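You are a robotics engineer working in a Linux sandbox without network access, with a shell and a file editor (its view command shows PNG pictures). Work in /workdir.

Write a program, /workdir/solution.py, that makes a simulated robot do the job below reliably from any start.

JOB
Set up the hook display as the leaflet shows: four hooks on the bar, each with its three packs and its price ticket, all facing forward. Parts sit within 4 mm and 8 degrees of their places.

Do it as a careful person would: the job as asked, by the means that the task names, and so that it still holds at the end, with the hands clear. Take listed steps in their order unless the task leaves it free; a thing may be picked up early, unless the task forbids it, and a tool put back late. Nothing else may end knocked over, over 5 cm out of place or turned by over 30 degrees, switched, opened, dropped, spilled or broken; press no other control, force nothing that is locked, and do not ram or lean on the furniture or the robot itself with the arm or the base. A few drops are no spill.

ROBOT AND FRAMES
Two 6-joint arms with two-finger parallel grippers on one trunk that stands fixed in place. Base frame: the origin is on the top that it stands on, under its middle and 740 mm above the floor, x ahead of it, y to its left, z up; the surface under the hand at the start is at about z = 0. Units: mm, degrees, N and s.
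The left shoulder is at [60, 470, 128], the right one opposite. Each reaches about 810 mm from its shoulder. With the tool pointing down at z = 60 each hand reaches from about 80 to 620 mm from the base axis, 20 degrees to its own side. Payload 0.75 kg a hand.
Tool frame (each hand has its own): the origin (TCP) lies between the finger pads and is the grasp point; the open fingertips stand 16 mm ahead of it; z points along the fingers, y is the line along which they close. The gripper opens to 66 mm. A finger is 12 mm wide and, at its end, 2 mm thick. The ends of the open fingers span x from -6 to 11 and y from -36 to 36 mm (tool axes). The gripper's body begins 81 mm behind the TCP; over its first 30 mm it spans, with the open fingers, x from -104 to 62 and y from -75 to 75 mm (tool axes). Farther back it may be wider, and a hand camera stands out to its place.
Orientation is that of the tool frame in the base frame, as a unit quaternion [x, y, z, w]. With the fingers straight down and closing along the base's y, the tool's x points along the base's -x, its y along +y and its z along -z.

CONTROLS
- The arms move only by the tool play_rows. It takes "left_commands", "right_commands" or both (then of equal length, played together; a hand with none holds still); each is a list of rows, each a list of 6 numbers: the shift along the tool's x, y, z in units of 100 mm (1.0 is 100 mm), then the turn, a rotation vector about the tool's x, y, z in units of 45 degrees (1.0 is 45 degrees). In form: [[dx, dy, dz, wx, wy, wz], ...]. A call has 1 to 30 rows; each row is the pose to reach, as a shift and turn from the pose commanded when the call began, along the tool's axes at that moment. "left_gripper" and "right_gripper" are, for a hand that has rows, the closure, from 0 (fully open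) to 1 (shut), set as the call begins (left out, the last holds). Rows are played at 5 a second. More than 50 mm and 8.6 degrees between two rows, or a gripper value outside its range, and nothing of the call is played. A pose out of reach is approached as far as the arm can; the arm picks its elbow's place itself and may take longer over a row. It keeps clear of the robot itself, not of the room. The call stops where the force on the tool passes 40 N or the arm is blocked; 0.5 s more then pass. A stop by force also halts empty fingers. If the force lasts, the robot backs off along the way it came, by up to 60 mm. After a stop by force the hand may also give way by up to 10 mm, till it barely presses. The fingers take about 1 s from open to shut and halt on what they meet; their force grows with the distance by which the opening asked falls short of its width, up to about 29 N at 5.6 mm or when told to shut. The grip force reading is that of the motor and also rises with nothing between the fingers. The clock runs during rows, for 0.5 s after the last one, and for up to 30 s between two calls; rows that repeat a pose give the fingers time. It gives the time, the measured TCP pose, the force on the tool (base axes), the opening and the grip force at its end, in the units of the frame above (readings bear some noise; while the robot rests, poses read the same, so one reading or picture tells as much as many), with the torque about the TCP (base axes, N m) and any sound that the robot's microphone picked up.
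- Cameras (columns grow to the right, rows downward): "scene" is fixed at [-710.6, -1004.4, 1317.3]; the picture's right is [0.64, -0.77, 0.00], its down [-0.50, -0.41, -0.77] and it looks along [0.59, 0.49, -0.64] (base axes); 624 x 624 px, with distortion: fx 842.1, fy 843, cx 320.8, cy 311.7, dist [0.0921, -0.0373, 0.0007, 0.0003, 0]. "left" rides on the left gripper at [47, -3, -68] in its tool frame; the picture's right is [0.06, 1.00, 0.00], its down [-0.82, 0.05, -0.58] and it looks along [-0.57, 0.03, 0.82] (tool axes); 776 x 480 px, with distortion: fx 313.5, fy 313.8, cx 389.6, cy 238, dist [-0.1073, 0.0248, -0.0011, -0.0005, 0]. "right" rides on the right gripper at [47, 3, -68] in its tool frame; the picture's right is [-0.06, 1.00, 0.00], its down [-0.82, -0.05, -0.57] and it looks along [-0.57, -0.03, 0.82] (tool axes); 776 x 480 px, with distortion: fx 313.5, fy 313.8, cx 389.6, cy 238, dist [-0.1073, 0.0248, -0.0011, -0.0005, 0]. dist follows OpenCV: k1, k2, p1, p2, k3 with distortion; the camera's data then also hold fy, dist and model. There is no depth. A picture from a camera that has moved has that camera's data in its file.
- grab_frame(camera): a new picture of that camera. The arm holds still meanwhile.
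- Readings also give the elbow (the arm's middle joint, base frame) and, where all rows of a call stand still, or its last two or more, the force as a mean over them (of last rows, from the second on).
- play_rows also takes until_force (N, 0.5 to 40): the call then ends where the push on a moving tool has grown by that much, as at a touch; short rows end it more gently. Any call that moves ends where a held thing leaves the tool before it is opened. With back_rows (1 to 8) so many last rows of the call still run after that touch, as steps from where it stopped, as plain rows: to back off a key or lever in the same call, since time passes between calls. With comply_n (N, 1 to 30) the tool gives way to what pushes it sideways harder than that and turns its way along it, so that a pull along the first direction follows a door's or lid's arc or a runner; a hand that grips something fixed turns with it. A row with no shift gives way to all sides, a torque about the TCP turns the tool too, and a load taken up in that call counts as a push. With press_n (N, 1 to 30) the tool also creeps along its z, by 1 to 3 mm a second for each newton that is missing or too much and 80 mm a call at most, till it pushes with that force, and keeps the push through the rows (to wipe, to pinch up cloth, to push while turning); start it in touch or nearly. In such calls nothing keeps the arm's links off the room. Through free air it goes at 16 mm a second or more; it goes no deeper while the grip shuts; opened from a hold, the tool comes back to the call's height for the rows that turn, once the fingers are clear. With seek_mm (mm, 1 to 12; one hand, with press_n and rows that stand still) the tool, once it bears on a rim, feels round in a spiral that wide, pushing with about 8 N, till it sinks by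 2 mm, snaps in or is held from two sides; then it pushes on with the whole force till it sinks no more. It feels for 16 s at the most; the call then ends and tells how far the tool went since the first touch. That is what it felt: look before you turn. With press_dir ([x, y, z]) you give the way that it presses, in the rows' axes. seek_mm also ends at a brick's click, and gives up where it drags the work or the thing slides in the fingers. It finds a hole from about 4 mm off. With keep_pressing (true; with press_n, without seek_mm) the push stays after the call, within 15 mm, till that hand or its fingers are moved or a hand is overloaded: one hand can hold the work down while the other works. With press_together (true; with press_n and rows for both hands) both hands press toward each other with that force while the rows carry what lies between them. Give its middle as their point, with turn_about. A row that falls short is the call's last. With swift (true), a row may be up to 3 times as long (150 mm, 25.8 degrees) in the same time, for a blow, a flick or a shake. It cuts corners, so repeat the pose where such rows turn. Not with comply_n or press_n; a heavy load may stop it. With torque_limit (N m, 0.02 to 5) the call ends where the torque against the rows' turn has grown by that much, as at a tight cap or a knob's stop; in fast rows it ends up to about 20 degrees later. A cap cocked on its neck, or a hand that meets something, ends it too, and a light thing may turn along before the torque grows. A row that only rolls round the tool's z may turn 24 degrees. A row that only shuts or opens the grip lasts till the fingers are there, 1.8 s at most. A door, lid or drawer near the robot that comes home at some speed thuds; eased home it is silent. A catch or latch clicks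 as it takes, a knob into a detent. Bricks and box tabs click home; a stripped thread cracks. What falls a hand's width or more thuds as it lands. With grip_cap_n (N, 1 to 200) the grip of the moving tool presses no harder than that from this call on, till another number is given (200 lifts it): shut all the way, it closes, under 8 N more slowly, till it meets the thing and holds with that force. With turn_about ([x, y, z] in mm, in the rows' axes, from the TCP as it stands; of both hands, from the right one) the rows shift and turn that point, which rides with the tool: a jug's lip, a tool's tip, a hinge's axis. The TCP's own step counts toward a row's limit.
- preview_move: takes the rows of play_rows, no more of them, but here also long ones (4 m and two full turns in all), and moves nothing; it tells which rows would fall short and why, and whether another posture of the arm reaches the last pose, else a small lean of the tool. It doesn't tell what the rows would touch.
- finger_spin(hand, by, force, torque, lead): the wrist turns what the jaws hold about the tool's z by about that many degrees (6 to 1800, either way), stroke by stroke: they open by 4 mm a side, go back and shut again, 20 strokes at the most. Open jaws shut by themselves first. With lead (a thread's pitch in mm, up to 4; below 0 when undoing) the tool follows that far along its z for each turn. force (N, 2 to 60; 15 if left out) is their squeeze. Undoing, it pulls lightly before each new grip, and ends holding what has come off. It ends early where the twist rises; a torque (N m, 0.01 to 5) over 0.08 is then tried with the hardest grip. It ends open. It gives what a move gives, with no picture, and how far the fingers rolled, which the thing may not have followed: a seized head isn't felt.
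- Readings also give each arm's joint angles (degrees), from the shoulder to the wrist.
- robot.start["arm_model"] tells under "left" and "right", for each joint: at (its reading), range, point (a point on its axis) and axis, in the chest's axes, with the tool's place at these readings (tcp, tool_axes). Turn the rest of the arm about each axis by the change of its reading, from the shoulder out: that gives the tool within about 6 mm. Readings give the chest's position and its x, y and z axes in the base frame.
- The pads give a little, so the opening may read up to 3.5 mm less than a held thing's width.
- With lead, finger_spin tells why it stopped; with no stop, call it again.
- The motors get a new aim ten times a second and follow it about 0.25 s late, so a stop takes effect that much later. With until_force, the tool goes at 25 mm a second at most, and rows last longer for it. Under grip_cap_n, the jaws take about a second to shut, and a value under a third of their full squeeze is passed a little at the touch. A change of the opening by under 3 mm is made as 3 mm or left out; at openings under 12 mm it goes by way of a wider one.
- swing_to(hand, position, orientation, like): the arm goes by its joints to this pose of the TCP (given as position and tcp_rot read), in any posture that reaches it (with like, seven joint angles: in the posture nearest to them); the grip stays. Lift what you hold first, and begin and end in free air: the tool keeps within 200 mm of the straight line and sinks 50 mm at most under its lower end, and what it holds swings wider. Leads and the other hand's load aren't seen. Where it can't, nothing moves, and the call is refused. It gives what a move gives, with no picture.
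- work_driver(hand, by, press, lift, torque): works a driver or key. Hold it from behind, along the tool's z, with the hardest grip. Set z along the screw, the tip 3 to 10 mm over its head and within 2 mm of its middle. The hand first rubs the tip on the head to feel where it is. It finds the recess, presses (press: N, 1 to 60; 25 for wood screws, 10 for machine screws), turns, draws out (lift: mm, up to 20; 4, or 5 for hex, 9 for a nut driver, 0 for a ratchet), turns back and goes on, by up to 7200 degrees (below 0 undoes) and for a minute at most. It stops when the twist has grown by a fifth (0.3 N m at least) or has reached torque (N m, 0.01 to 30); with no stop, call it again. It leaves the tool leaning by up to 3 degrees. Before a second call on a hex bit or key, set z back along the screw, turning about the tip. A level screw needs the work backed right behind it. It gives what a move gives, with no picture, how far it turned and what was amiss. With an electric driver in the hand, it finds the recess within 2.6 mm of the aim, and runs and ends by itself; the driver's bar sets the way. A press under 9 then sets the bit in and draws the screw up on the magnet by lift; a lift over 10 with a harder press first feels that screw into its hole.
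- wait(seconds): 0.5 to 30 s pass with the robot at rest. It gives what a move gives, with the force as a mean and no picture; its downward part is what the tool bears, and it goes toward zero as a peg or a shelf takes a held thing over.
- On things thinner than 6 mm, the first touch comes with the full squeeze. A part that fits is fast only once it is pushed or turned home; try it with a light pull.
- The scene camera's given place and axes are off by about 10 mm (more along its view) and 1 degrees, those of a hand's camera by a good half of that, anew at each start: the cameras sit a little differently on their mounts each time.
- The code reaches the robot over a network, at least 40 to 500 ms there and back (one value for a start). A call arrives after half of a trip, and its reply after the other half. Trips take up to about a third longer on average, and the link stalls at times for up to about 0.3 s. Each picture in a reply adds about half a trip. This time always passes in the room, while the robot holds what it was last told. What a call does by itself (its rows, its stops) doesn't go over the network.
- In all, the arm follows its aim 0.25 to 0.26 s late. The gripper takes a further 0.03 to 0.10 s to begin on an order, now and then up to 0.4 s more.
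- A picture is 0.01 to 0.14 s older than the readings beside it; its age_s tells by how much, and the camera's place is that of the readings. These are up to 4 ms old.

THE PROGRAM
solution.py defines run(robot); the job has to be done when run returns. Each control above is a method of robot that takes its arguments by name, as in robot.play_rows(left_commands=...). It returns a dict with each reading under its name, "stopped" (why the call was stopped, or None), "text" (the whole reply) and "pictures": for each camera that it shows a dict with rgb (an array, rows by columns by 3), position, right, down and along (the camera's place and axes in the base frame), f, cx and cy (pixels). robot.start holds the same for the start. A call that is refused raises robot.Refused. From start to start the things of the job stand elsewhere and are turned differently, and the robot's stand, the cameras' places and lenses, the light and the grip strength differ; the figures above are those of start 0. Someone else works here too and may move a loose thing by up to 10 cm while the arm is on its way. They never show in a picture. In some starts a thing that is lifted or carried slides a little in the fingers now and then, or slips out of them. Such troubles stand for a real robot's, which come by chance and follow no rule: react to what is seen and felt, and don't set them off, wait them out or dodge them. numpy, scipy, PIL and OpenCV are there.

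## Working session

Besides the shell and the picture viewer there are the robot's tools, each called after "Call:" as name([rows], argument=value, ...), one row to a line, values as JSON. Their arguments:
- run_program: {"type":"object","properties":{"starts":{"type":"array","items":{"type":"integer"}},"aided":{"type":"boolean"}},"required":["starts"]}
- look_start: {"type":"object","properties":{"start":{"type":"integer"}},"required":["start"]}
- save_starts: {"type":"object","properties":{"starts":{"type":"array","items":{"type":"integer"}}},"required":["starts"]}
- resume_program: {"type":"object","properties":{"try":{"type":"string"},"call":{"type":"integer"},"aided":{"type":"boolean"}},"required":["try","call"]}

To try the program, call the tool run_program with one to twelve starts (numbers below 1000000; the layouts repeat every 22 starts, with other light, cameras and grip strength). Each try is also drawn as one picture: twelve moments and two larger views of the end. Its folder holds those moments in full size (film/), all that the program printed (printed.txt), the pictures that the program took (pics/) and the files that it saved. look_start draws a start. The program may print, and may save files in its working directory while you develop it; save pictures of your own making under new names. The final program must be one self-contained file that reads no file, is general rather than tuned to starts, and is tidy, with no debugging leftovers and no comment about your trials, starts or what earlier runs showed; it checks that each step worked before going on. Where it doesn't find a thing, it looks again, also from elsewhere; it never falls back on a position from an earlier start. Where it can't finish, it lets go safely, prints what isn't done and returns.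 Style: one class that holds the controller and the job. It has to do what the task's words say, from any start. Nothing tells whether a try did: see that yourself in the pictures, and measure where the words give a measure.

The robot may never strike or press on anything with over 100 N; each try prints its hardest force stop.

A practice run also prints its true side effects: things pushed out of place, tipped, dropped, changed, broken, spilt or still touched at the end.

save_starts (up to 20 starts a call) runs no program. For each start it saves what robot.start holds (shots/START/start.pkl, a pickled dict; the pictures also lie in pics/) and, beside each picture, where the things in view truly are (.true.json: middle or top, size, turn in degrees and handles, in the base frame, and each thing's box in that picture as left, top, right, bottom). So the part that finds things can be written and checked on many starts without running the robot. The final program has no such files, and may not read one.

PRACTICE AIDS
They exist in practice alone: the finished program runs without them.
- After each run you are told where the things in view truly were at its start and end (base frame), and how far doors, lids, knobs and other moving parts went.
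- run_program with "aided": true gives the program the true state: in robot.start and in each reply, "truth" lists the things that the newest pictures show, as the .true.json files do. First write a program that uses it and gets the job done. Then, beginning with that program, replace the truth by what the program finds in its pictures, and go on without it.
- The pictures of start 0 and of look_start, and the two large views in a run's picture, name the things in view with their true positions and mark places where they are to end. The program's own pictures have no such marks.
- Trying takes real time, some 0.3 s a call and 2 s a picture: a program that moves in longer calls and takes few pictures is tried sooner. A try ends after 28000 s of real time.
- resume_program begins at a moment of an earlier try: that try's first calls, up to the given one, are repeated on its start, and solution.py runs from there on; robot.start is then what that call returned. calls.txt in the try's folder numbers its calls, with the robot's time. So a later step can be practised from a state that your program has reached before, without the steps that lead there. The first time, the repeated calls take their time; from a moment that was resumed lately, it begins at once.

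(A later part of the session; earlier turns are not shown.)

```bash
cd /workdir && ls -la . src dev runs && cat solution.py
```

```text
.:
total 80
drwxr-xr-x  9 agent agent  4096 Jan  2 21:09 .
drwxr-xr-x 22 root  root   4096 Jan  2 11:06 ..
-rw-r--r--  1 agent agent 29980 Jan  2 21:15 core.py
-rw-r--r--  1 agent agent   243 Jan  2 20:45 crop.py
drwxr-xr-x  3 agent agent  4096 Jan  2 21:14 dev
drwxr-xr-x  2 agent agent  4096 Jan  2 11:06 pics
drwxr-xr-x  9 agent agent  4096 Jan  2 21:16 runs
drwxr-xr-x 26 agent agent  4096 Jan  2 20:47 shots
-rw-r--r--  1 agent agent  1726 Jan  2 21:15 solution.py
drwxr-xr-x  2 agent agent  4096 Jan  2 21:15 src
drwxr-xr-x  3 agent agent  4096 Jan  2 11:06 start0
drwxr-xr-x  2 agent agent  4096 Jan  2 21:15 tmp

dev:
total 52
drwxr-xr-x 3 agent agent 4096 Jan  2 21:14 .
drwxr-xr-x 9 agent agent 4096 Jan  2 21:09 ..
drwxr-xr-x 2 agent agent 4096 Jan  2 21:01 __pycache__
-rwxr-xr-x 1 agent agent   48 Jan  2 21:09 build.sh
-rw-r--r-- 1 agent agent 3548 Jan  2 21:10 cal.py
-rw-r--r-- 1 agent agent 2346 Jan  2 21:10 fing.py
-rw-r--r-- 1 agent agent 2212 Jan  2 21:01 lib.py
-rw-r--r-- 1 agent agent  487 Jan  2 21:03 mont.py
-rw-r--r-- 1 agent agent 1551 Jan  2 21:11 rect.py
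-rw-r--r-- 1 agent agent 3077 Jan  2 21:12 shapes.py
-rw-r--r-- 1 agent agent 1881 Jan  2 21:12 st.py
-rw-r--r-- 1 agent agent 1170 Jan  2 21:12 st2.py
-rw-r--r-- 1 agent agent 2200 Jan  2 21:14 st3.py

runs:
total 36
drwxr-xr-x 9 agent agent 4096 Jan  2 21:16 .
drwxr-xr-x 9 agent agent 4096 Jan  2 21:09 ..
drwxr-xr-x 3 agent agent 4096 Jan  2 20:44 002_start1
drwxr-xr-x 4 agent agent 4096 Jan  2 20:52 004_start0
drwxr-xr-x 4 agent agent 4096 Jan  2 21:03 005_start0
drwxr-xr-x 4 agent agent 4096 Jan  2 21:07 006_start0
drwxr-xr-x 4 agent agent 4096 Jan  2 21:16 007_start0
drwxr-xr-x 4 agent agent 4096 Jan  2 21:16 007_start10
drwxr-xr-x 4 agent agent 4096 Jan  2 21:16 007_start4

src:
total 44
drwxr-xr-x 2 agent agent  4096 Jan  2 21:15 .
drwxr-xr-x 9 agent agent  4096 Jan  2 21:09 ..
-rw-r--r-- 1 agent agent  6657 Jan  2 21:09 a_geometry.py
-rw-r--r-- 1 agent agent  3031 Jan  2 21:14 b_arm.py
-rw-r--r-- 1 agent agent  3498 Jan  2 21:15 b_things.py
-rw-r--r-- 1 agent agent 16794 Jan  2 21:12 c_vision.py
import sys; sys.path.insert(0,'/workdir/dev')
from lib import *
import core
def run(robot):
    d=Dev(robot)
    g=[t for t in robot.start['truth'] if t['name']=='green price ticket'][0]['centre']
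    S=np.array([g[0]+23,g[1]+413,0.])
    pickle.dump(robot.start,open('start.pkl','wb'))
    C={h:core.Chain(robot.start['arm_model'][h],np.array([0,0,128.])) for h in('left','right')}
    rng=np.random.default_rng(1)
    d.go('left',[330,400,290],tool(0,10))
    d.go('right',[330,-400,290],tool(0,10))
    for h,s in(('left',1),('right',-1)):
        d.go(h,[400,s*330,330],tool(0,65)); d.pic(h,'wall_'+h)
        n=0
        while n<16:
            p=np.array([rng.uniform(200,560),s*rng.uniform(-20,420),rng.uniform(245,300)])
            t=S+[-20,0,100]-p
            R=tool(np.degrees(np.arctan2(t[1],t[0]))+rng.uniform(-30,30),0)
            o=p-[60,s*470,0];o[2]=0;o/=np.linalg.norm(o)
            R=Rot.from_rotvec(np.cross(o,[0,0,1])*rng.uniform(0,35),degrees=True).as_matrix()@R
            T=core.pose(p,R);T0=core.pose(*d.cmd[h])
            if min(C[h].margin(C[h].joints(core.between(T0,T,k))) for k in np.linspace(0.05,1,12))<1 or np.hypot(*t[:2])<120: continue
            d.go(h,p,R); d.pic(h); n+=1
        p=S+[-60,s*135,250];R=tool(0,25)
        d.go(h,p+[0,0,30],R); d.go(h,p,R,hold=2); d.pic(h,None)
        for ax in range(3):
            for k in (1,1,1,1,2,-1,-1,-2,-2,-2,-2):
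                p=p+np.eye(3)[ax]*k; d.go(h,p,R,hold=1)
                if k in(2,) or (k==-2): d.pic(h)
                else: d.log.append({'hand':h,'name':None,'pic':None,'state':{k:v for k,v in d.last.items() if k not in('pictures','text','truth')},'cmd':d.cmd[h]})
        d.go(h,[330,s*400,290],tool(0,10))
    d.save()
```

```bash
cd /workdir && cat src/a_geometry.py src/b_arm.py src/b_things.py
```

```text
"""Sets up the hook display: four hooks on the bar, three packs on each, and the price tickets.

Units are mm, degrees and N. A pose is a 4 x 4 matrix. The frame of every part is the one it has
on the finished display: x away from the robot, y to the left, z up.
"""
import itertools

import cv2
import numpy as np
from scipy.spatial.transform import Rotation

X, Y, Z = np.eye(3)


# ---------------------------------------------------------------------------------------- poses

def unit(v):
    return v / (np.linalg.norm(v, axis=-1, keepdims=True) + 1e-12)


def turn(vector):
    """Rotation matrix of a rotation vector in degrees."""
    return cv2.Rodrigues(np.radians(np.asarray(vector, float)))[0]


def turn_of(matrix):
    """Rotation vector of a rotation matrix, in degrees."""
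    return Rotation.from_matrix(matrix[:3, :3]).as_rotvec(degrees=True)


def pose(place=(0, 0, 0), rotation=None):
    out = np.eye(4)
    out[:3, 3] = place
    if rotation is not None:
        out[:3, :3] = rotation
    return out


def inverse(p):
    return pose(-p[:3, :3].T @ p[:3, 3], p[:3, :3].T)


def apply(p, points):
    return np.asarray(points, float) @ p[:3, :3].T + p[:3, 3]


def shifted(p, by):
    return pose(p[:3, 3] + by, p[:3, :3])


def nudged(p, step, pivot):
    """The pose shifted by step[:3] and turned by step[3:] about a pivot, all in outer axes."""
    rotation = turn(step[3:])
    return pose(rotation @ (p[:3, 3] - pivot) + pivot + step[:3], rotation @ p[:3, :3])


def difference(a, b, point=(0, 0, 0)):
    """Shift of a point that rides on the pose, and turn, that lead from b to a."""
    return np.r_[apply(a, point) - apply(b, point), turn_of(a[:3, :3] @ b[:3, :3].T)]


def between(a, b, share):
    step = difference(b, a) * share
    return nudged(a, step, a[:3, 3])


def angle(u, v):
    return np.degrees(np.arccos(np.clip(np.dot(unit(u), unit(v)), -1, 1)))


def wrap(degrees):
    return (degrees + 180) % 360 - 180


def bearing(v):
    return np.degrees(np.arctan2(v[1], v[0]))


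def pointing(heading, tilt=0.0):
    """Tool axes with the camera looking toward a heading and the fingers leaning that way."""
    return turn(Z * heading) @ turn(Y * -tilt) @ np.diag([-1.0, 1.0, -1.0])


# --------------------------------------------------------------------------------------- shapes

class Solid:
    """A convex solid between two polygons whose corners match."""

    def __init__(self, lower, upper, rounded=False):
        lower, upper = np.array(lower, float), np.array(upper, float)
        n = len(lower)
        self.corners = np.vstack([lower, upper])
        faces = [lower, upper] + [self.corners[[i, (i + 1) % n, (i + 1) % n + n, i + n]]
                                  for i in range(n)]
        planes = []
        for face in faces:
            normal = unit(np.cross(face, np.roll(face, -1, 0)).sum(0))
            normal *= np.sign(normal @ (face.mean(0) - self.corners.mean(0)))
            planes.append(np.r_[normal, -(face @ normal).max()])
        self.planes = np.array(planes)
        self.edges = []
        for i in range(n):
            j = (i + 1) % n
            self.edges += [(i, j, 0, 2 + i, False), (i + n, j + n, 1, 2 + i, False),
                           (j, j + n, 2 + i, 2 + j, rounded)]


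def prism(outline, axis, low, high):
    """A polygon, given in the two other axes, drawn out along one axis."""
    outline = np.array(outline, float)
    return Solid(np.insert(outline, axis, low, 1), np.insert(outline, axis, high, 1))


def block(x, y, z):
    return prism([(x[0], y[0]), (x[1], y[0]), (x[1], y[1]), (x[0], y[1])], 2, *z)


def rod(start, end, radius):
    start, end = np.array(start, float), np.array(end, float)
    along = unit(end - start)
    across = unit(np.cross(along, Y if abs(along[1]) < 0.9 else X))
    angles = (np.arange(12) + 0.5) * np.pi / 6
    ring = radius * (np.outer(np.cos(angles), across)
                     + np.outer(np.sin(angles), np.cross(along, across)))
    return Solid(start + ring, end + ring, rounded=True)


class Shape:
    """A union of solids, with points sampled along the edges that a camera can see."""

    def __init__(self, solids, spacing=1.0):
        self.solids, self.spacing = solids, spacing
        self.corners = np.vstack([s.corners for s in solids])
        self.low, self.high = self.corners.min(0), self.corners.max(0)
        self.middle = (self.low + self.high) / 2
        self.radius = np.linalg.norm(self.high - self.middle)
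        most = max(len(s.planes) for s in solids)
        self.planes = np.array([np.vstack([s.planes] + [s.planes[:1]] * (most - len(s.planes)))
                                for s in solids], np.float32)
        rows = []
        for solid in solids:
            for i, j, one, other, rounded in solid.edges:
                a, b = solid.corners[i], solid.corners[j]
                n = int(np.linalg.norm(b - a) / spacing + 0.63)
                if n:
                    fixed = np.r_[unit(b - a), solid.planes[one, :3], solid.planes[other, :3], rounded]
                    rows.append(np.c_[a + np.outer((np.arange(n) + 0.5) / n, b - a),
                                      np.tile(fixed, (n, 1))])
        rows = np.vstack(rows)
        self.points, self.along = rows[:, :3], rows[:, 3:6]
        self.sides, self.rounded = rows[:, 6:12].reshape(-1, 2, 3), rows[:, 12] > 0
        self.rank = np.arange(len(rows)) * 0.6180339887 % 1
        filled = np.zeros(len(rows))
        across = np.cross(self.along, self.sides[:, 0])
        for a in (np.arange(24) + 0.5) * np.pi / 12:
            filled += self.distance(self.points + 0.1 * (np.cos(a) * self.sides[:, 0]
                                                         + np.sin(a) * across)) < 0
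        self.real = np.where(self.rounded, filled < 13, (filled != 12) & (filled < 24))

    def distance(self, points):
        """A lower bound of the distance from the shape; below zero inside it."""
        points = np.asarray(points, np.float32)
        return (self.planes[:, :, :3] @ points.T + self.planes[:, :, 3:]).max(1).min(0)

    def hides(self, eye, points, margin):
        """Which points lie behind the shape, grown by a margin, as seen from the eye."""
        start = (self.planes[:, :, :3] @ eye.astype(np.float32) + self.planes[:, :, 3] - margin)[:, :, None]
        rate = self.planes[:, :, :3] @ (points - eye).astype(np.float32).T
        with np.errstate(divide='ignore', invalid='ignore'):
            at = -start / rate
        enter = np.where(rate < 0, at, 0).max(1)
        leave = np.where(rate >= 0, at, 1).min(1)
        return (np.maximum(enter, 0) < np.minimum(leave, 1)).any(0)


# ----------------------------------------------------------------------------------------- arms

class Chain:
    """Kinematics of one arm: waist, shoulder, elbow, forearm roll, wrist pitch, wrist roll."""

    def __init__(self, model, chest):
        moving = [0, 1, 3, 4, 5, 6]
        self.at = np.array(model['at'])[moving]
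        self.limits = np.array(model['range'], float)[moving] + [7, -7]
        self.points = np.array(model['point'])[moving] + chest
        self.axes = unit(np.array(model['axis'])[moving])
        self.tool = pose(np.array(model['tcp']) + chest,
                         Rotation.from_matrix(np.array(model['tool_axes']).T).as_matrix())
        self.shoulder = self.points[1]
        self.upper = np.linalg.norm(self.points[2] - self.shoulder)
        self.fore = np.linalg.norm(self.points[4] - self.points[2])
        self.hand = np.linalg.norm(self.tool[:3, 3] - self.points[4])
        rising = self.points[2] - self.shoulder
        self.ahead = np.cross(self.axes[1], Z)
        self.crook = np.degrees(np.arctan2(rising @ self.ahead, rising[2])) - self.at[1]
        self.sense = np.sign(self.axes[0, 2])

    def joints(self, tool):
        """Joint angles for a tool pose with elbow up and wrist bent down, or None out of reach."""
        wrist = tool[:3, 3] - tool[:3, 2] * self.hand - self.shoulder
        span = np.linalg.norm(wrist)
        if not 120 < span < self.upper + self.fore - 1:
            return None
        waist = np.arctan2(wrist[1], wrist[0])
        lean = np.arctan2(np.hypot(*wrist[:2]), wrist[2]) - np.arccos(
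            (self.upper ** 2 + span ** 2 - self.fore ** 2) / (2 * self.upper * span))
        bend = np.pi - np.arccos((self.upper ** 2 + self.fore ** 2 - span ** 2) / (2 * self.upper * self.fore))
        cw, sw, cp, sp = np.cos(waist), np.sin(waist), np.cos(lean + bend), np.sin(lean + bend)
        local = np.array([[cp * cw, cp * sw, -sp], [-sw, cw, 0], [sp * cw, sp * sw, cp]]) @ tool[:3, :3]
        return np.degrees([self.sense * waist, lean, bend,
                           self.sense * np.arctan2(local[1, 2], local[0, 2]),
                           np.arccos(np.clip(local[2, 2], -1, 1)),
                           self.sense * np.arctan2(local[2, 1], -local[2, 0])]) + [0, -self.crook, self.crook, 0, 0, 0]

    def forward(self, joints):
        """Tool pose, and each joint's point and axis."""
        moved = np.eye(4)
        points, axes = [], []
        for point, axis, by in zip(self.points, self.axes, joints - self.at):
            points.append(apply(moved, point))
            axes.append(moved[:3, :3] @ axis)
            moved = moved @ nudged(np.eye(4), np.r_[0, 0, 0, axis * by], point)
        return moved @ self.tool, np.array(points), np.array(axes)

    def margin(self, joints):
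        """Degrees to the nearest end of a joint's range."""
        return -180.0 if joints is None else min((joints - self.limits[:, 0]).min(),
                                                 (self.limits[:, 1] - joints).min())


# --------------------------------------------------------------------------------------- things

COLOURS = ('green', 'blue', 'red', 'yellow')  # from left to right on the leaflet
NOTCHES = (135, 45, -45, -135)  # along the bar, from its middle
PACK_SIZES = {'green': (50, 104), 'blue': (46, 124), 'red': (44, 134), 'yellow': (48, 114)}
PACK_PLACES = (17, 45, 73)  # of each pack's middle, in front of its hook's plate
BAR_TOP = 205.0
PLATE, PRONG_Z, PRONG_TIP = 8.25, -17.0, np.array([-107.3, 0, -12.0])


def stand_shape():
    """Origin: on the table under the middle of the bar."""
    top = BAR_TOP
    solids = [prism([(-5, 173), (5, 173), (5, top - 3), (2.5, top), (-2.5, top), (-5, top - 3)], 1, -190.5, 190.5),
              block((13, 18), (-190.5, 190.5), (2.5, 182.4))]
    for s in (1, -1):
        solids += [block((-9.7, 20), (s * 190.5, s * 205.5), (2.5, 208.1)),
                   block((-135.5, 35.4), (s * 183, s * 213.6), (0, 2.5))]
        solids += [prism([(y + s * 16.9, top), (y + s * 24, top), (y + s * 21.5, top + 4.9),
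                          (y + s * 19.4, top + 4.9)], 0, -5, 5) for y in NOTCHES]
    return Shape(solids, 1.0)


def rail_shape():
    solids = [block((-5, 5), (-120.5, 120.5), (43, 71.8))]
    for s in (1, -1):
        solids += [block((-7.7, 7.7), (s * 120.5, s * 129.6), (2.5, 78)),
                   block((-30.3, 30.3), (s * 112.8, s * 137.1), (0, 2.5))]
    return Shape(solids, 1.5)


def hook_shape():
    """Origin: the middle of the seat that rests on the bar."""
    wide = (-15, 15)
    return Shape([block((-PLATE, -5.5), wide, (-30, 0)),
                  prism([(5.5, 0), (PLATE, 0), (PLATE, -16.2), (7.3, -16.2), (5.5, -13.7)], 1, *wide),
                  block((-PLATE, -2), wide, (0, 16)), block((2, PLATE), wide, (0, 16)),
                  block((-2, 2), (11, 15), (0, 16)), block((-2, 2), (-15, -11), (0, 16)),
                  block((-2, 2), (-11, 11), (0, 2)),
                  rod((-PLATE, 0, PRONG_Z), (-96.8, 0, PRONG_Z), 2.6),
                  rod((-96.3, 0, PRONG_Z), PRONG_TIP, 2.6)], 0.7)


def pack_shape(width, height):
    """Origin: the middle of the carton's top, where the tab with the hole stands."""
    solids = [block((-13, 13), (-width / 2, width / 2), (32.3 - height, 0)), block((-1, 1), (-8, 8), (0, 6))]
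    for s in (1, -1):
        solids += [block((-1, 1), (s * 8, s * (width / 2 - 2)), (0, 32.3)),
                   prism([(0, 25), (s * 8, 17), (s * 8, 32.3), (0, 32.3)], 0, -1, 1)]
    return Shape(solids, 0.8)


def ticket_shape():
    """Origin: the middle of the card's lower edge, where the stem begins."""
    return Shape([block((-1.5, 1.5), (-31, 31), (0, 33)), block((-1.5, 1.5), (-10, 10), (-13, 0))], 0.7)


def finger_shape():
    """One finger in tool axes, with its pad at y = 0."""
    waist = [(-14.8, 3.4, -18.5), (14.1, 3.8, -18.5), (14.4, 16.9, -18.5), (-14.8, 16.9, -18.5)]
    return [([(-2.5, 0, 16), (7.5, 0, 16), (7.5, 1.5, 16), (-2.5, 1.5, 16)], waist),
            (waist, [(-30, 7, -62), (27, 5, -62), (27, 26, -62), (-30, 26, -62)])]


STAND, RAIL, HOOK, TICKET = stand_shape(), rail_shape(), hook_shape(), ticket_shape()
RACK = Shape([block((-50, 50), (-85, 85), (0, 15.7))], 1.5)
PACKS = {colour: pack_shape(*size) for colour, size in PACK_SIZES.items()}
FINGERS = [Shape([Solid(np.array(a) * [1, s, 1], np.array(b) * [1, s, 1]) for a, b in finger_shape()], 0.5)
           for s in (1, -1)]
for _finger in FINGERS:
    _finger.real &= _finger.points[:, 2] > -17
```

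```bash
cd /workdir && cat src/c_vision.py dev/lib.py dev/build.sh
```

```text
# ------------------------------------------------------------------------------------- pictures

class Body:
    """A shape at a pose. With a spread (mm and degrees, base axes) a fit may move it."""

    def __init__(self, shape, at):
        self.shape, self.pose = shape, at
        self.pivot = shape.middle
        self.anchor, self.spread = at, None

    @property
    def middle(self):
        return apply(self.pose, self.shape.middle)

    def loosen(self, spread, anchor=None):
        self.anchor = self.pose if anchor is None else anchor
        self.spread = np.array(spread, float)
        return self


class View:
    """A picture without distortion, turned upright, and the pose of the camera that took it."""

    maps = {}

    def __init__(self, picture, riding):
        sign = -1.0 if riding else 1.0
        height, width = picture['rgb'].shape[:2]
        self.size = np.array([int(width * 1.16), int(height * 1.1)] if riding else [width, height])
        self.f = picture['f']
        self.centre = (self.size - 1) / 2
        key = (picture['f'], picture['cx'], picture['cy'])
        if key not in View.maps:
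            lens = np.array([[picture['f'], 0, picture['cx']],
                             [0, picture.get('fy', picture['f']), picture['cy']], [0, 0, 1]])
            plain = np.array([[sign * self.f, 0, self.centre[0]],
                              [0, sign * self.f, self.centre[1]], [0, 0, 1]])
            u, v = cv2.initUndistortRectifyMap(lens, np.array(picture.get('dist', np.zeros(5)), float),
                                               None, plain, tuple(self.size), cv2.CV_32FC1)
            View.maps[key] = u, v, (u > 2) & (u < width - 3) & (v > 2) & (v < height - 3)
        u, v, self.valid = View.maps[key]
        self.rgb = cv2.remap(np.ascontiguousarray(picture['rgb']), u, v, cv2.INTER_CUBIC,
                             borderMode=cv2.BORDER_REPLICATE)
        axes = np.array([sign * np.array(picture['right']), sign * np.array(picture['down']),
                         picture['along']]).T
        self.pose = pose(picture['position'], Rotation.from_matrix(axes).as_matrix())
        self.pivot = np.zeros(3)
        self.anchor, self.spread = self.pose, None
        self.riders = []
        self._smooth, self._ridges = None, {}

    loosen = Body.loosen

    @property
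    def smooth(self):
        if self._smooth is None:
            self._smooth = cv2.GaussianBlur(self.rgb.astype(np.float32), (0, 0), 0.8)
        return self._smooth

    def ridges(self, shrink):
        """For eight directions, a shrunk map of how near an edge of that direction is."""
        if shrink not in self._ridges:
            base = 2 if shrink > 2 else 1
            image = self.smooth if base == 1 else cv2.resize(self.smooth, None, fx=0.5, fy=0.5,
                                                             interpolation=cv2.INTER_AREA)
            gx, gy = (cv2.Sobel(image, -1, *d, scale=0.125) for d in ((1, 0), (0, 1)))
            total = np.ones((1, 3), np.float32)
            c, s = cv2.transform(gx * gx - gy * gy, total), cv2.transform(2 * gx * gy, total)
            energy = cv2.magnitude(c, s) + 1e-6
            floor = (2.0 + 0.022 * cv2.transform(image, total / 3)) ** 2
            strength = energy / (energy + floor)
            width = shrink // base
            maps = []
            for a in np.arange(8) * np.pi / 4:
                agree = np.maximum((c * float(np.cos(a)) + s * float(np.sin(a))) / energy - 0.6, 0) * 2.5
                spread = cv2.dilate(strength * agree, np.ones((width | 1,) * 2, np.uint8))
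                small = cv2.resize(spread, tuple(self.size // shrink), interpolation=cv2.INTER_AREA)
                small = cv2.GaussianBlur(small, (0, 0), 0.7)
                small -= 0.7 * cv2.blur(small, (11, 11))
                maps.append(cv2.copyMakeBorder(small, 1, 1, 1, 1, cv2.BORDER_CONSTANT))
            self._ridges[shrink] = np.array(maps)
        return self._ridges[shrink]

    def ridge_score(self, pixels, normals, shrink):
        """How well pixels with these normals lie on edges."""
        maps = self.ridges(shrink)
        high, wide = maps.shape[1:]
        direction = np.rint(np.arctan2(normals[..., 1], normals[..., 0]) * (8 / np.pi)).astype(np.int32) % 8
        u = np.clip((pixels[..., 0] + 0.5) / shrink + 1, 0, wide - 1).astype(np.int32)
        v = np.clip((pixels[..., 1] + 0.5) / shrink + 1, 0, high - 1).astype(np.int32)
        return maps.ravel()[(direction * high + v) * wide + u]

    @property
    def eye(self):
        return self.pose[:3, 3]

    def project(self, points):
        """Pixels and depths of points."""
        local = (points - self.eye) @ self.pose[:3, :3]
        depth = local[..., 2]
        return local[..., :2] / np.maximum(depth, 1)[..., None] * self.f + self.centre, depth

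    def rays(self, pixels):
        flat = (np.asarray(pixels, float) - self.centre) / self.f
        return np.concatenate([flat, np.ones(flat.shape[:-1] + (1,))], -1) @ self.pose[:3, :3].T

    def on_level(self, pixels, z):
        rays = self.rays(pixels)
        return self.eye + rays * ((z - self.eye[2]) / np.minimum(rays[..., 2:], -1e-3))

    def read(self, image, pixels, outside=0):
        """The values of an image at the nearest pixels."""
        at = np.rint(np.clip(pixels, -1, self.size)).astype(int)
        inside = ((at >= 0) & (at < self.size)).all(-1)
        at = np.clip(at, 0, self.size - 1)
        return np.where(inside, image[at[..., 1], at[..., 0]], outside)

    def hidden(self, points, bodies, own=None):
        """Which points lie behind the bodies or behind what rides with the camera."""
        hidden = np.zeros(len(points), bool)
        rays = points - self.eye
        length = np.linalg.norm(rays, axis=1)
        rays = rays / length[:, None]
        placed = [(b.shape, b.pose, -0.15 if b is own else 0.4) for b in bodies]
        placed += [(shape, self.pose @ at, 0.8) for shape, at in self.riders]
        for shape, at, margin in placed:
            to = apply(at, shape.middle) - self.eye
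            ahead = np.clip(rays @ to, 0, length)
            near = ~hidden & (to @ to - 2 * ahead * (rays @ to) + ahead ** 2 < (shape.radius + 1) ** 2)
            if near.any():
                back = inverse(at)
                hidden[near] = shape.hides(apply(back, self.eye), apply(back, points[near]), margin)
        return hidden

    def edges(self, body, others=(), gap=3.0):
        """Indices of a body's edge samples in sight, about a gap of pixels apart, and which of
        them lie on its outline."""
        shape = body.shape
        eye = apply(inverse(body.pose), self.eye)
        index = np.flatnonzero(shape.real)
        to_eye = eye - shape.points[index]
        facing = np.einsum('nkj,nj->nk', shape.sides[index], to_eye) > 0
        outline = facing[:, 0] != facing[:, 1]
        keep = np.where(shape.rounded[index], outline, facing.any(1))
        index, outline = index[keep], outline[keep]
        points = apply(body.pose, shape.points[index])
        pixels, depth = self.project(points)
        ahead = self.project(points + shape.along[index] @ body.pose[:3, :3].T * shape.spacing)[0]
        keep = ((depth > 15) & (self.read(self.valid, pixels) > 0)
                & (shape.rank[index] * gap < np.linalg.norm(ahead - pixels, axis=1)))
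        index, outline, points = index[keep], outline[keep], points[keep]
        keep = ~self.hidden(points, [body] + [b for b in others if b is not body], body)
        return index[keep], outline[keep]

    def trace(self, body, index):
        """Points, pixels and outward picture normals of edge samples."""
        shape, rotation = body.shape, body.pose[:3, :3]
        points = apply(body.pose, shape.points[index])
        across = np.cross(points - self.eye, shape.along[index] @ rotation.T)
        across *= np.where((across * (shape.sides[index].sum(1) @ rotation.T)).sum(1) < 0, -1, 1)[:, None]
        return points, self.project(points)[0], unit(across @ self.pose[:3, :2])

    def rim(self, body, others=(), gap=3.0):
        """The same for the samples in sight on a body's outline."""
        index, outline = self.edges(body, others, gap)
        return self.trace(body, index[outline])

    def search(self, pixels, normals, reach):
        """Offset along each normal to the likeliest edge within reach, and that edge's strength."""
        half = int(np.ceil(reach)) + 2
        steps = np.arange(-half, half + 1)
        line = pixels[:, None] + normals[:, None] * steps[:, None]
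        along = np.c_[normals[:, 1], -normals[:, 0]][:, None] * 1.3
        strips = [cv2.remap(self.smooth, (line + k * along).astype(np.float32), None, cv2.INTER_LINEAR,
                            borderMode=cv2.BORDER_REPLICATE) for k in (-1, 0, 1)]
        mean = sum(strips) / 3
        across = np.linalg.norm(mean[:, 2:] - mean[:, :-2], axis=2) / 2
        askew = np.linalg.norm(strips[2] - strips[0], axis=2)[:, 1:-1] / 2.6
        slope = np.maximum(across - askew, 0) / (2.0 + 0.022 * mean[:, 1:-1].mean(2))
        peak = (across[:, 1:-1] >= across[:, :-2]) & (across[:, 1:-1] > across[:, 2:])
        strength = slope[:, 1:-1] ** 2 / (1 + slope[:, 1:-1] ** 2) * peak
        best = (strength * (1 + 0.1 * np.log1p(slope[:, 1:-1]))
                * np.exp(-(steps[2:-2] / reach) ** 2)).argmax(1)
        rows = np.arange(len(pixels))
        before, top, after = (across[rows, best + k] for k in range(3))
        fine = np.clip((before - after) / np.minimum(2 * (before - 2 * top + after), -1e-6), -0.5, 0.5)
        return steps[2:-2][best] + fine, strength[rows, best]

    def support(self, body, others=(), within=1.5):
        """The share of a body's outline that lies on edges, and how many samples are in sight."""
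        _, pixels, normals = self.rim(body, others)
        if not len(pixels):
            return 0.0, 0
        offset, strength = self.search(pixels, normals, 2.0)
        return float(np.mean((abs(offset) < within) * np.minimum(strength / 0.5, 1))), len(pixels)

    def silhouette(self, placed, grow=0):
        """Mask of the pixels that the given (shape, pose) pairs cover."""
        mask = np.zeros(self.size[::-1], np.uint8)
        for shape, at in placed:
            local = inverse(self.pose) @ at
            for solid in shape.solids:
                corners = apply(local, solid.corners)
                front = corners[:, 2] > 8
                if not front.any():
                    continue
                if not front.all():
                    a, b = corners[front][:, None], corners[~front][None]
                    cut = a + (b - a) * ((a[..., 2:] - 8) / (a[..., 2:] - b[..., 2:]))
                    corners = np.vstack([corners[front], cut.reshape(-1, 3)])
                pixels = corners[:, :2] / corners[:, 2:] * self.f + self.centre
                cv2.fillConvexPoly(mask, cv2.convexHull((pixels * 8).astype(np.int32)), 1, shift=3)
        if grow:
            kernel = cv2.getStructuringElement(cv2.MORPH_ELLIPSE, (2 * abs(grow) + 1,) * 2)
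            mask = cv2.dilate(mask, kernel) if grow > 0 else cv2.erode(mask, kernel)
        return mask > 0


def fit(views, bodies, others=(), reaches=(8, 5, 3, 2, 2), gap=3.0):
    """Moves the loosened views and bodies till the bodies' edges lie on those in the pictures."""
    loose = [item for item in (*views, *bodies) if item.spread is not None]
    slot = {id(item): slice(6 * k, 6 * k + 6) for k, item in enumerate(loose)}
    everything = list(bodies) + [b for b in others if b not in bodies]
    normal_matrix = np.zeros((6 * len(loose),) * 2)
    for reach in reaches:
        matches = []
        for view, body in itertools.product(views, bodies):
            if view.spread is None and body.spread is None:
                continue
            index, outline = view.edges(body, everything, gap)
            if len(index) > 3:
                _, pixels, normals = view.trace(body, index)
                offset, strength = view.search(pixels, normals, reach)
                matches.append((view, body, body.shape.points[index], normals,
                                (pixels * normals).sum(1) + offset, strength * np.where(outline, 1, 0.7)))
        for scale in (0.6 * reach, 0.4 * reach, 0.3 * reach):
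            normal_matrix = np.zeros((6 * len(loose),) * 2)
            pull = np.zeros(6 * len(loose))
            for item in loose:
                k = slot[id(item)]
                normal_matrix[k, k] = np.diag(item.spread ** -2.0)
                pull[k] = difference(item.anchor, item.pose, item.pivot) / item.spread ** 2
            for view, body, local, normals, found, strength in matches:
                points = apply(body.pose, local)
                pixels, depth = view.project(points)
                miss = found - (pixels * normals).sum(1)
                weight = strength / (1 + (miss / scale) ** 2) ** 2 / (0.6 * reach) ** 2
                lean = -((pixels - view.centre) * normals).sum(1) / view.f
                slope = np.c_[normals, lean] @ view.pose[:3, :3].T * (view.f / np.maximum(depth, 10))[:, None]
                rows = [(slot[id(item)], sign * np.c_[slope, np.radians(
                            np.cross(points - apply(item.pose, item.pivot), slope))])
                        for item, sign in ((view, -1), (body, 1)) if item.spread is not None]
                for k, a in rows:
                    pull[k] += a.T @ (weight * miss)
                    for j, b in rows:
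                        normal_matrix[k, j] += a.T @ (weight[:, None] * b)
            step = np.linalg.solve(normal_matrix, pull)
            for item in loose:
                item.pose = nudged(item.pose, step[slot[id(item)]], apply(item.pose, item.pivot))
    doubt = np.linalg.inv(normal_matrix)
    for item in loose:
        item.doubt = doubt[slot[id(item)], slot[id(item)]]


def hunt(view, item, bodies, others=(), tries=3):
    """Searches the spread of a loosened item (the view or one body) for the pose that the picture
    supports best, and leaves the item there. Returns that support."""
    everything = list(bodies) + [b for b in others if b not in bodies]
    dice = np.random.default_rng(0)
    traces = [view.trace(b, view.edges(b, everything, 4.0)[0]) for b in bodies]
    points, pixels, normals = (np.vstack([t[k] for t in traces]) for k in range(3))
    if len(points) < 10:
        return 0.0
    keep = dice.permutation(len(points))[:260]
    points, pixels, normals = points[keep], pixels[keep], normals[keep]
    start, pivot = item.pose, apply(item.pose, item.pivot)
    sign = -0.1 if item is view else 0.1
    motion = np.array([(view.project(apply(nudged(np.eye(4), sign * e, pivot), points))[0] - pixels) * 10
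                       for e in np.eye(6)])
    effect = np.einsum('kni,ni->kn', motion, normals)
    effect = effect @ effect.T / len(points)
    offset = difference(start, item.anchor, item.pivot)
    steps = np.vstack([np.zeros(6), dice.normal(size=(2500, 6)) * item.spread - offset])
    for shrink, blur in ((8, 7), (8, 4), (4, 3), (4, 2), (2, 1.2), (2, 0)):
        moved = pixels.astype(np.float32) + (steps @ motion.reshape(6, -1)).astype(np.float32).reshape(
            len(steps), -1, 2)
        score = view.ridge_score(moved, normals, shrink).mean(1)
        score -= 0.003 * (((steps + offset) / item.spread) ** 2).sum(1)
        leaders = []
        for k in np.argsort(-score)[:400]:
            gaps = steps[k] - np.array(leaders).reshape(-1, 6)
            if (np.einsum('ni,ij,nj->n', gaps, effect, gaps) > (blur or 3) ** 2).all():
                leaders.append(steps[k])
                if len(leaders) == 20:
                    break
        steps = np.array(leaders)
        if blur:
            scatter = np.linalg.inv(np.diag(3 / item.spread ** 2) + 4 * effect / blur ** 2)
            jitter = dice.multivariate_normal(np.zeros(6), scatter, (len(steps), 70))
            steps = np.vstack([steps, (steps[:, None] + jitter).reshape(-1, 6)])
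    held = [(x, x.spread) for x in (view, *bodies) if x is not item]
    for x, _ in held:
        x.spread = None
    results = []
    for step in steps[:tries]:
        item.pose = nudged(start, step, pivot)
        fit([view], bodies, others, (5, 3, 2, 2))
        found = np.array([view.support(b, everything) for b in bodies])
        total = found[:, 0] @ found[:, 1]
        stray = ((difference(item.pose, item.anchor, item.pivot) / item.spread) ** 2).sum()
        share = total / max(found[:, 1].sum(), 1)
        results.append((total / (found[:, 1].sum() + 20) - 0.003 * stray, share, item.pose, item.doubt))
    for x, spread in held:
        x.spread = spread
    _, share, item.pose, item.doubt = max(results, key=lambda r: r[0])
    return share
import numpy as np, cv2, json, pickle, time
from scipy.spatial.transform import Rotation as Rot
def rx(a): return Rot.from_euler('x',a,degrees=True).as_matrix()
def ry(a): return Rot.from_euler('y',a,degrees=True).as_matrix()
def rz(a): return Rot.from_euler('z',a,degrees=True).as_matrix()
D=np.diag([-1.,1,-1])
def tool(heading,tilt,roll=0): return rz(heading)@ry(-tilt)@D@rz(roll)
class Dev:
    def __init__(s,robot):
        s.r=robot; s.last=robot.start; s.log=[]
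        s.cmd={h:(np.array(robot.start[h+'_position']),Rot.from_quat(robot.start[h+'_tcp_rot']).as_matrix()) for h in('left','right')}
    def go(s,h,p,R=None,step=35,hold=0,**k):
        p=np.array(p,float); p0,R0=s.cmd[h]
        if R is None: R=R0
        d=R0.T@(p-p0); w=Rot.from_matrix(R0.T@R).as_rotvec(degrees=True)
        n=int(max(np.linalg.norm(d)/step,np.linalg.norm(w)/8.4))+1
        rows=[list(d*(i+1)/n/100)+list(w*(i+1)/n/45) for i in range(n)]
        rows+=[rows[-1]]*hold
        r=s.r.play_rows(**{h+'_commands':rows},**k)
        s.cmd[h]=(p,R); s.last=r
        if r['stopped']: print('STOP',r['stopped'])
        e=np.array(r[h+'_position'])-p
        if np.linalg.norm(e)>12: print('short',h,p,e.round(1))
        return r
    def grip(s,h,v,**k):
        s.last=s.r.play_rows(**{h+'_commands':[[0]*6],h+'_gripper':v},**k); return s.last
    def pic(s,h,name=None):
        r=s.r.grab_frame(camera=h)
        e={'name':name,'hand':h,'pic':r['pictures'][h],'state':{k:v for k,v in s.last.items() if k not in('pictures','text')},'cmd':s.cmd.get(h),'truth':r.get('truth')}
        s.log.append(e)
        if name: cv2.imwrite(f'v_{name}.png',e['pic']['rgb'][::-1,::-1,::-1] if h!='scene' else e['pic']['rgb'][:,:,::-1])
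        return e
    def save(s): pickle.dump(s.log,open('log.pkl','wb'))
def tri(obs):
    A=np.zeros((3,3));b=np.zeros(3)
    for c,uv in obs:
        K=np.array([[c['f'],0,c['cx']],[0,c['fy'],c['cy']],[0,0,1]])
        n=cv2.undistortPoints(np.array([[uv]],float),K,np.array(c['dist']))[0,0]
        d=np.array(c['right'])*n[0]+np.array(c['down'])*n[1]+np.array(c['along']); d/=np.linalg.norm(d)
        M=np.eye(3)-np.outer(d,d);A+=M;b+=M@np.array(c['position'])
    return np.linalg.solve(A,b)
#!/bin/bash
cd /workdir; cat src/*.py > core.py
```

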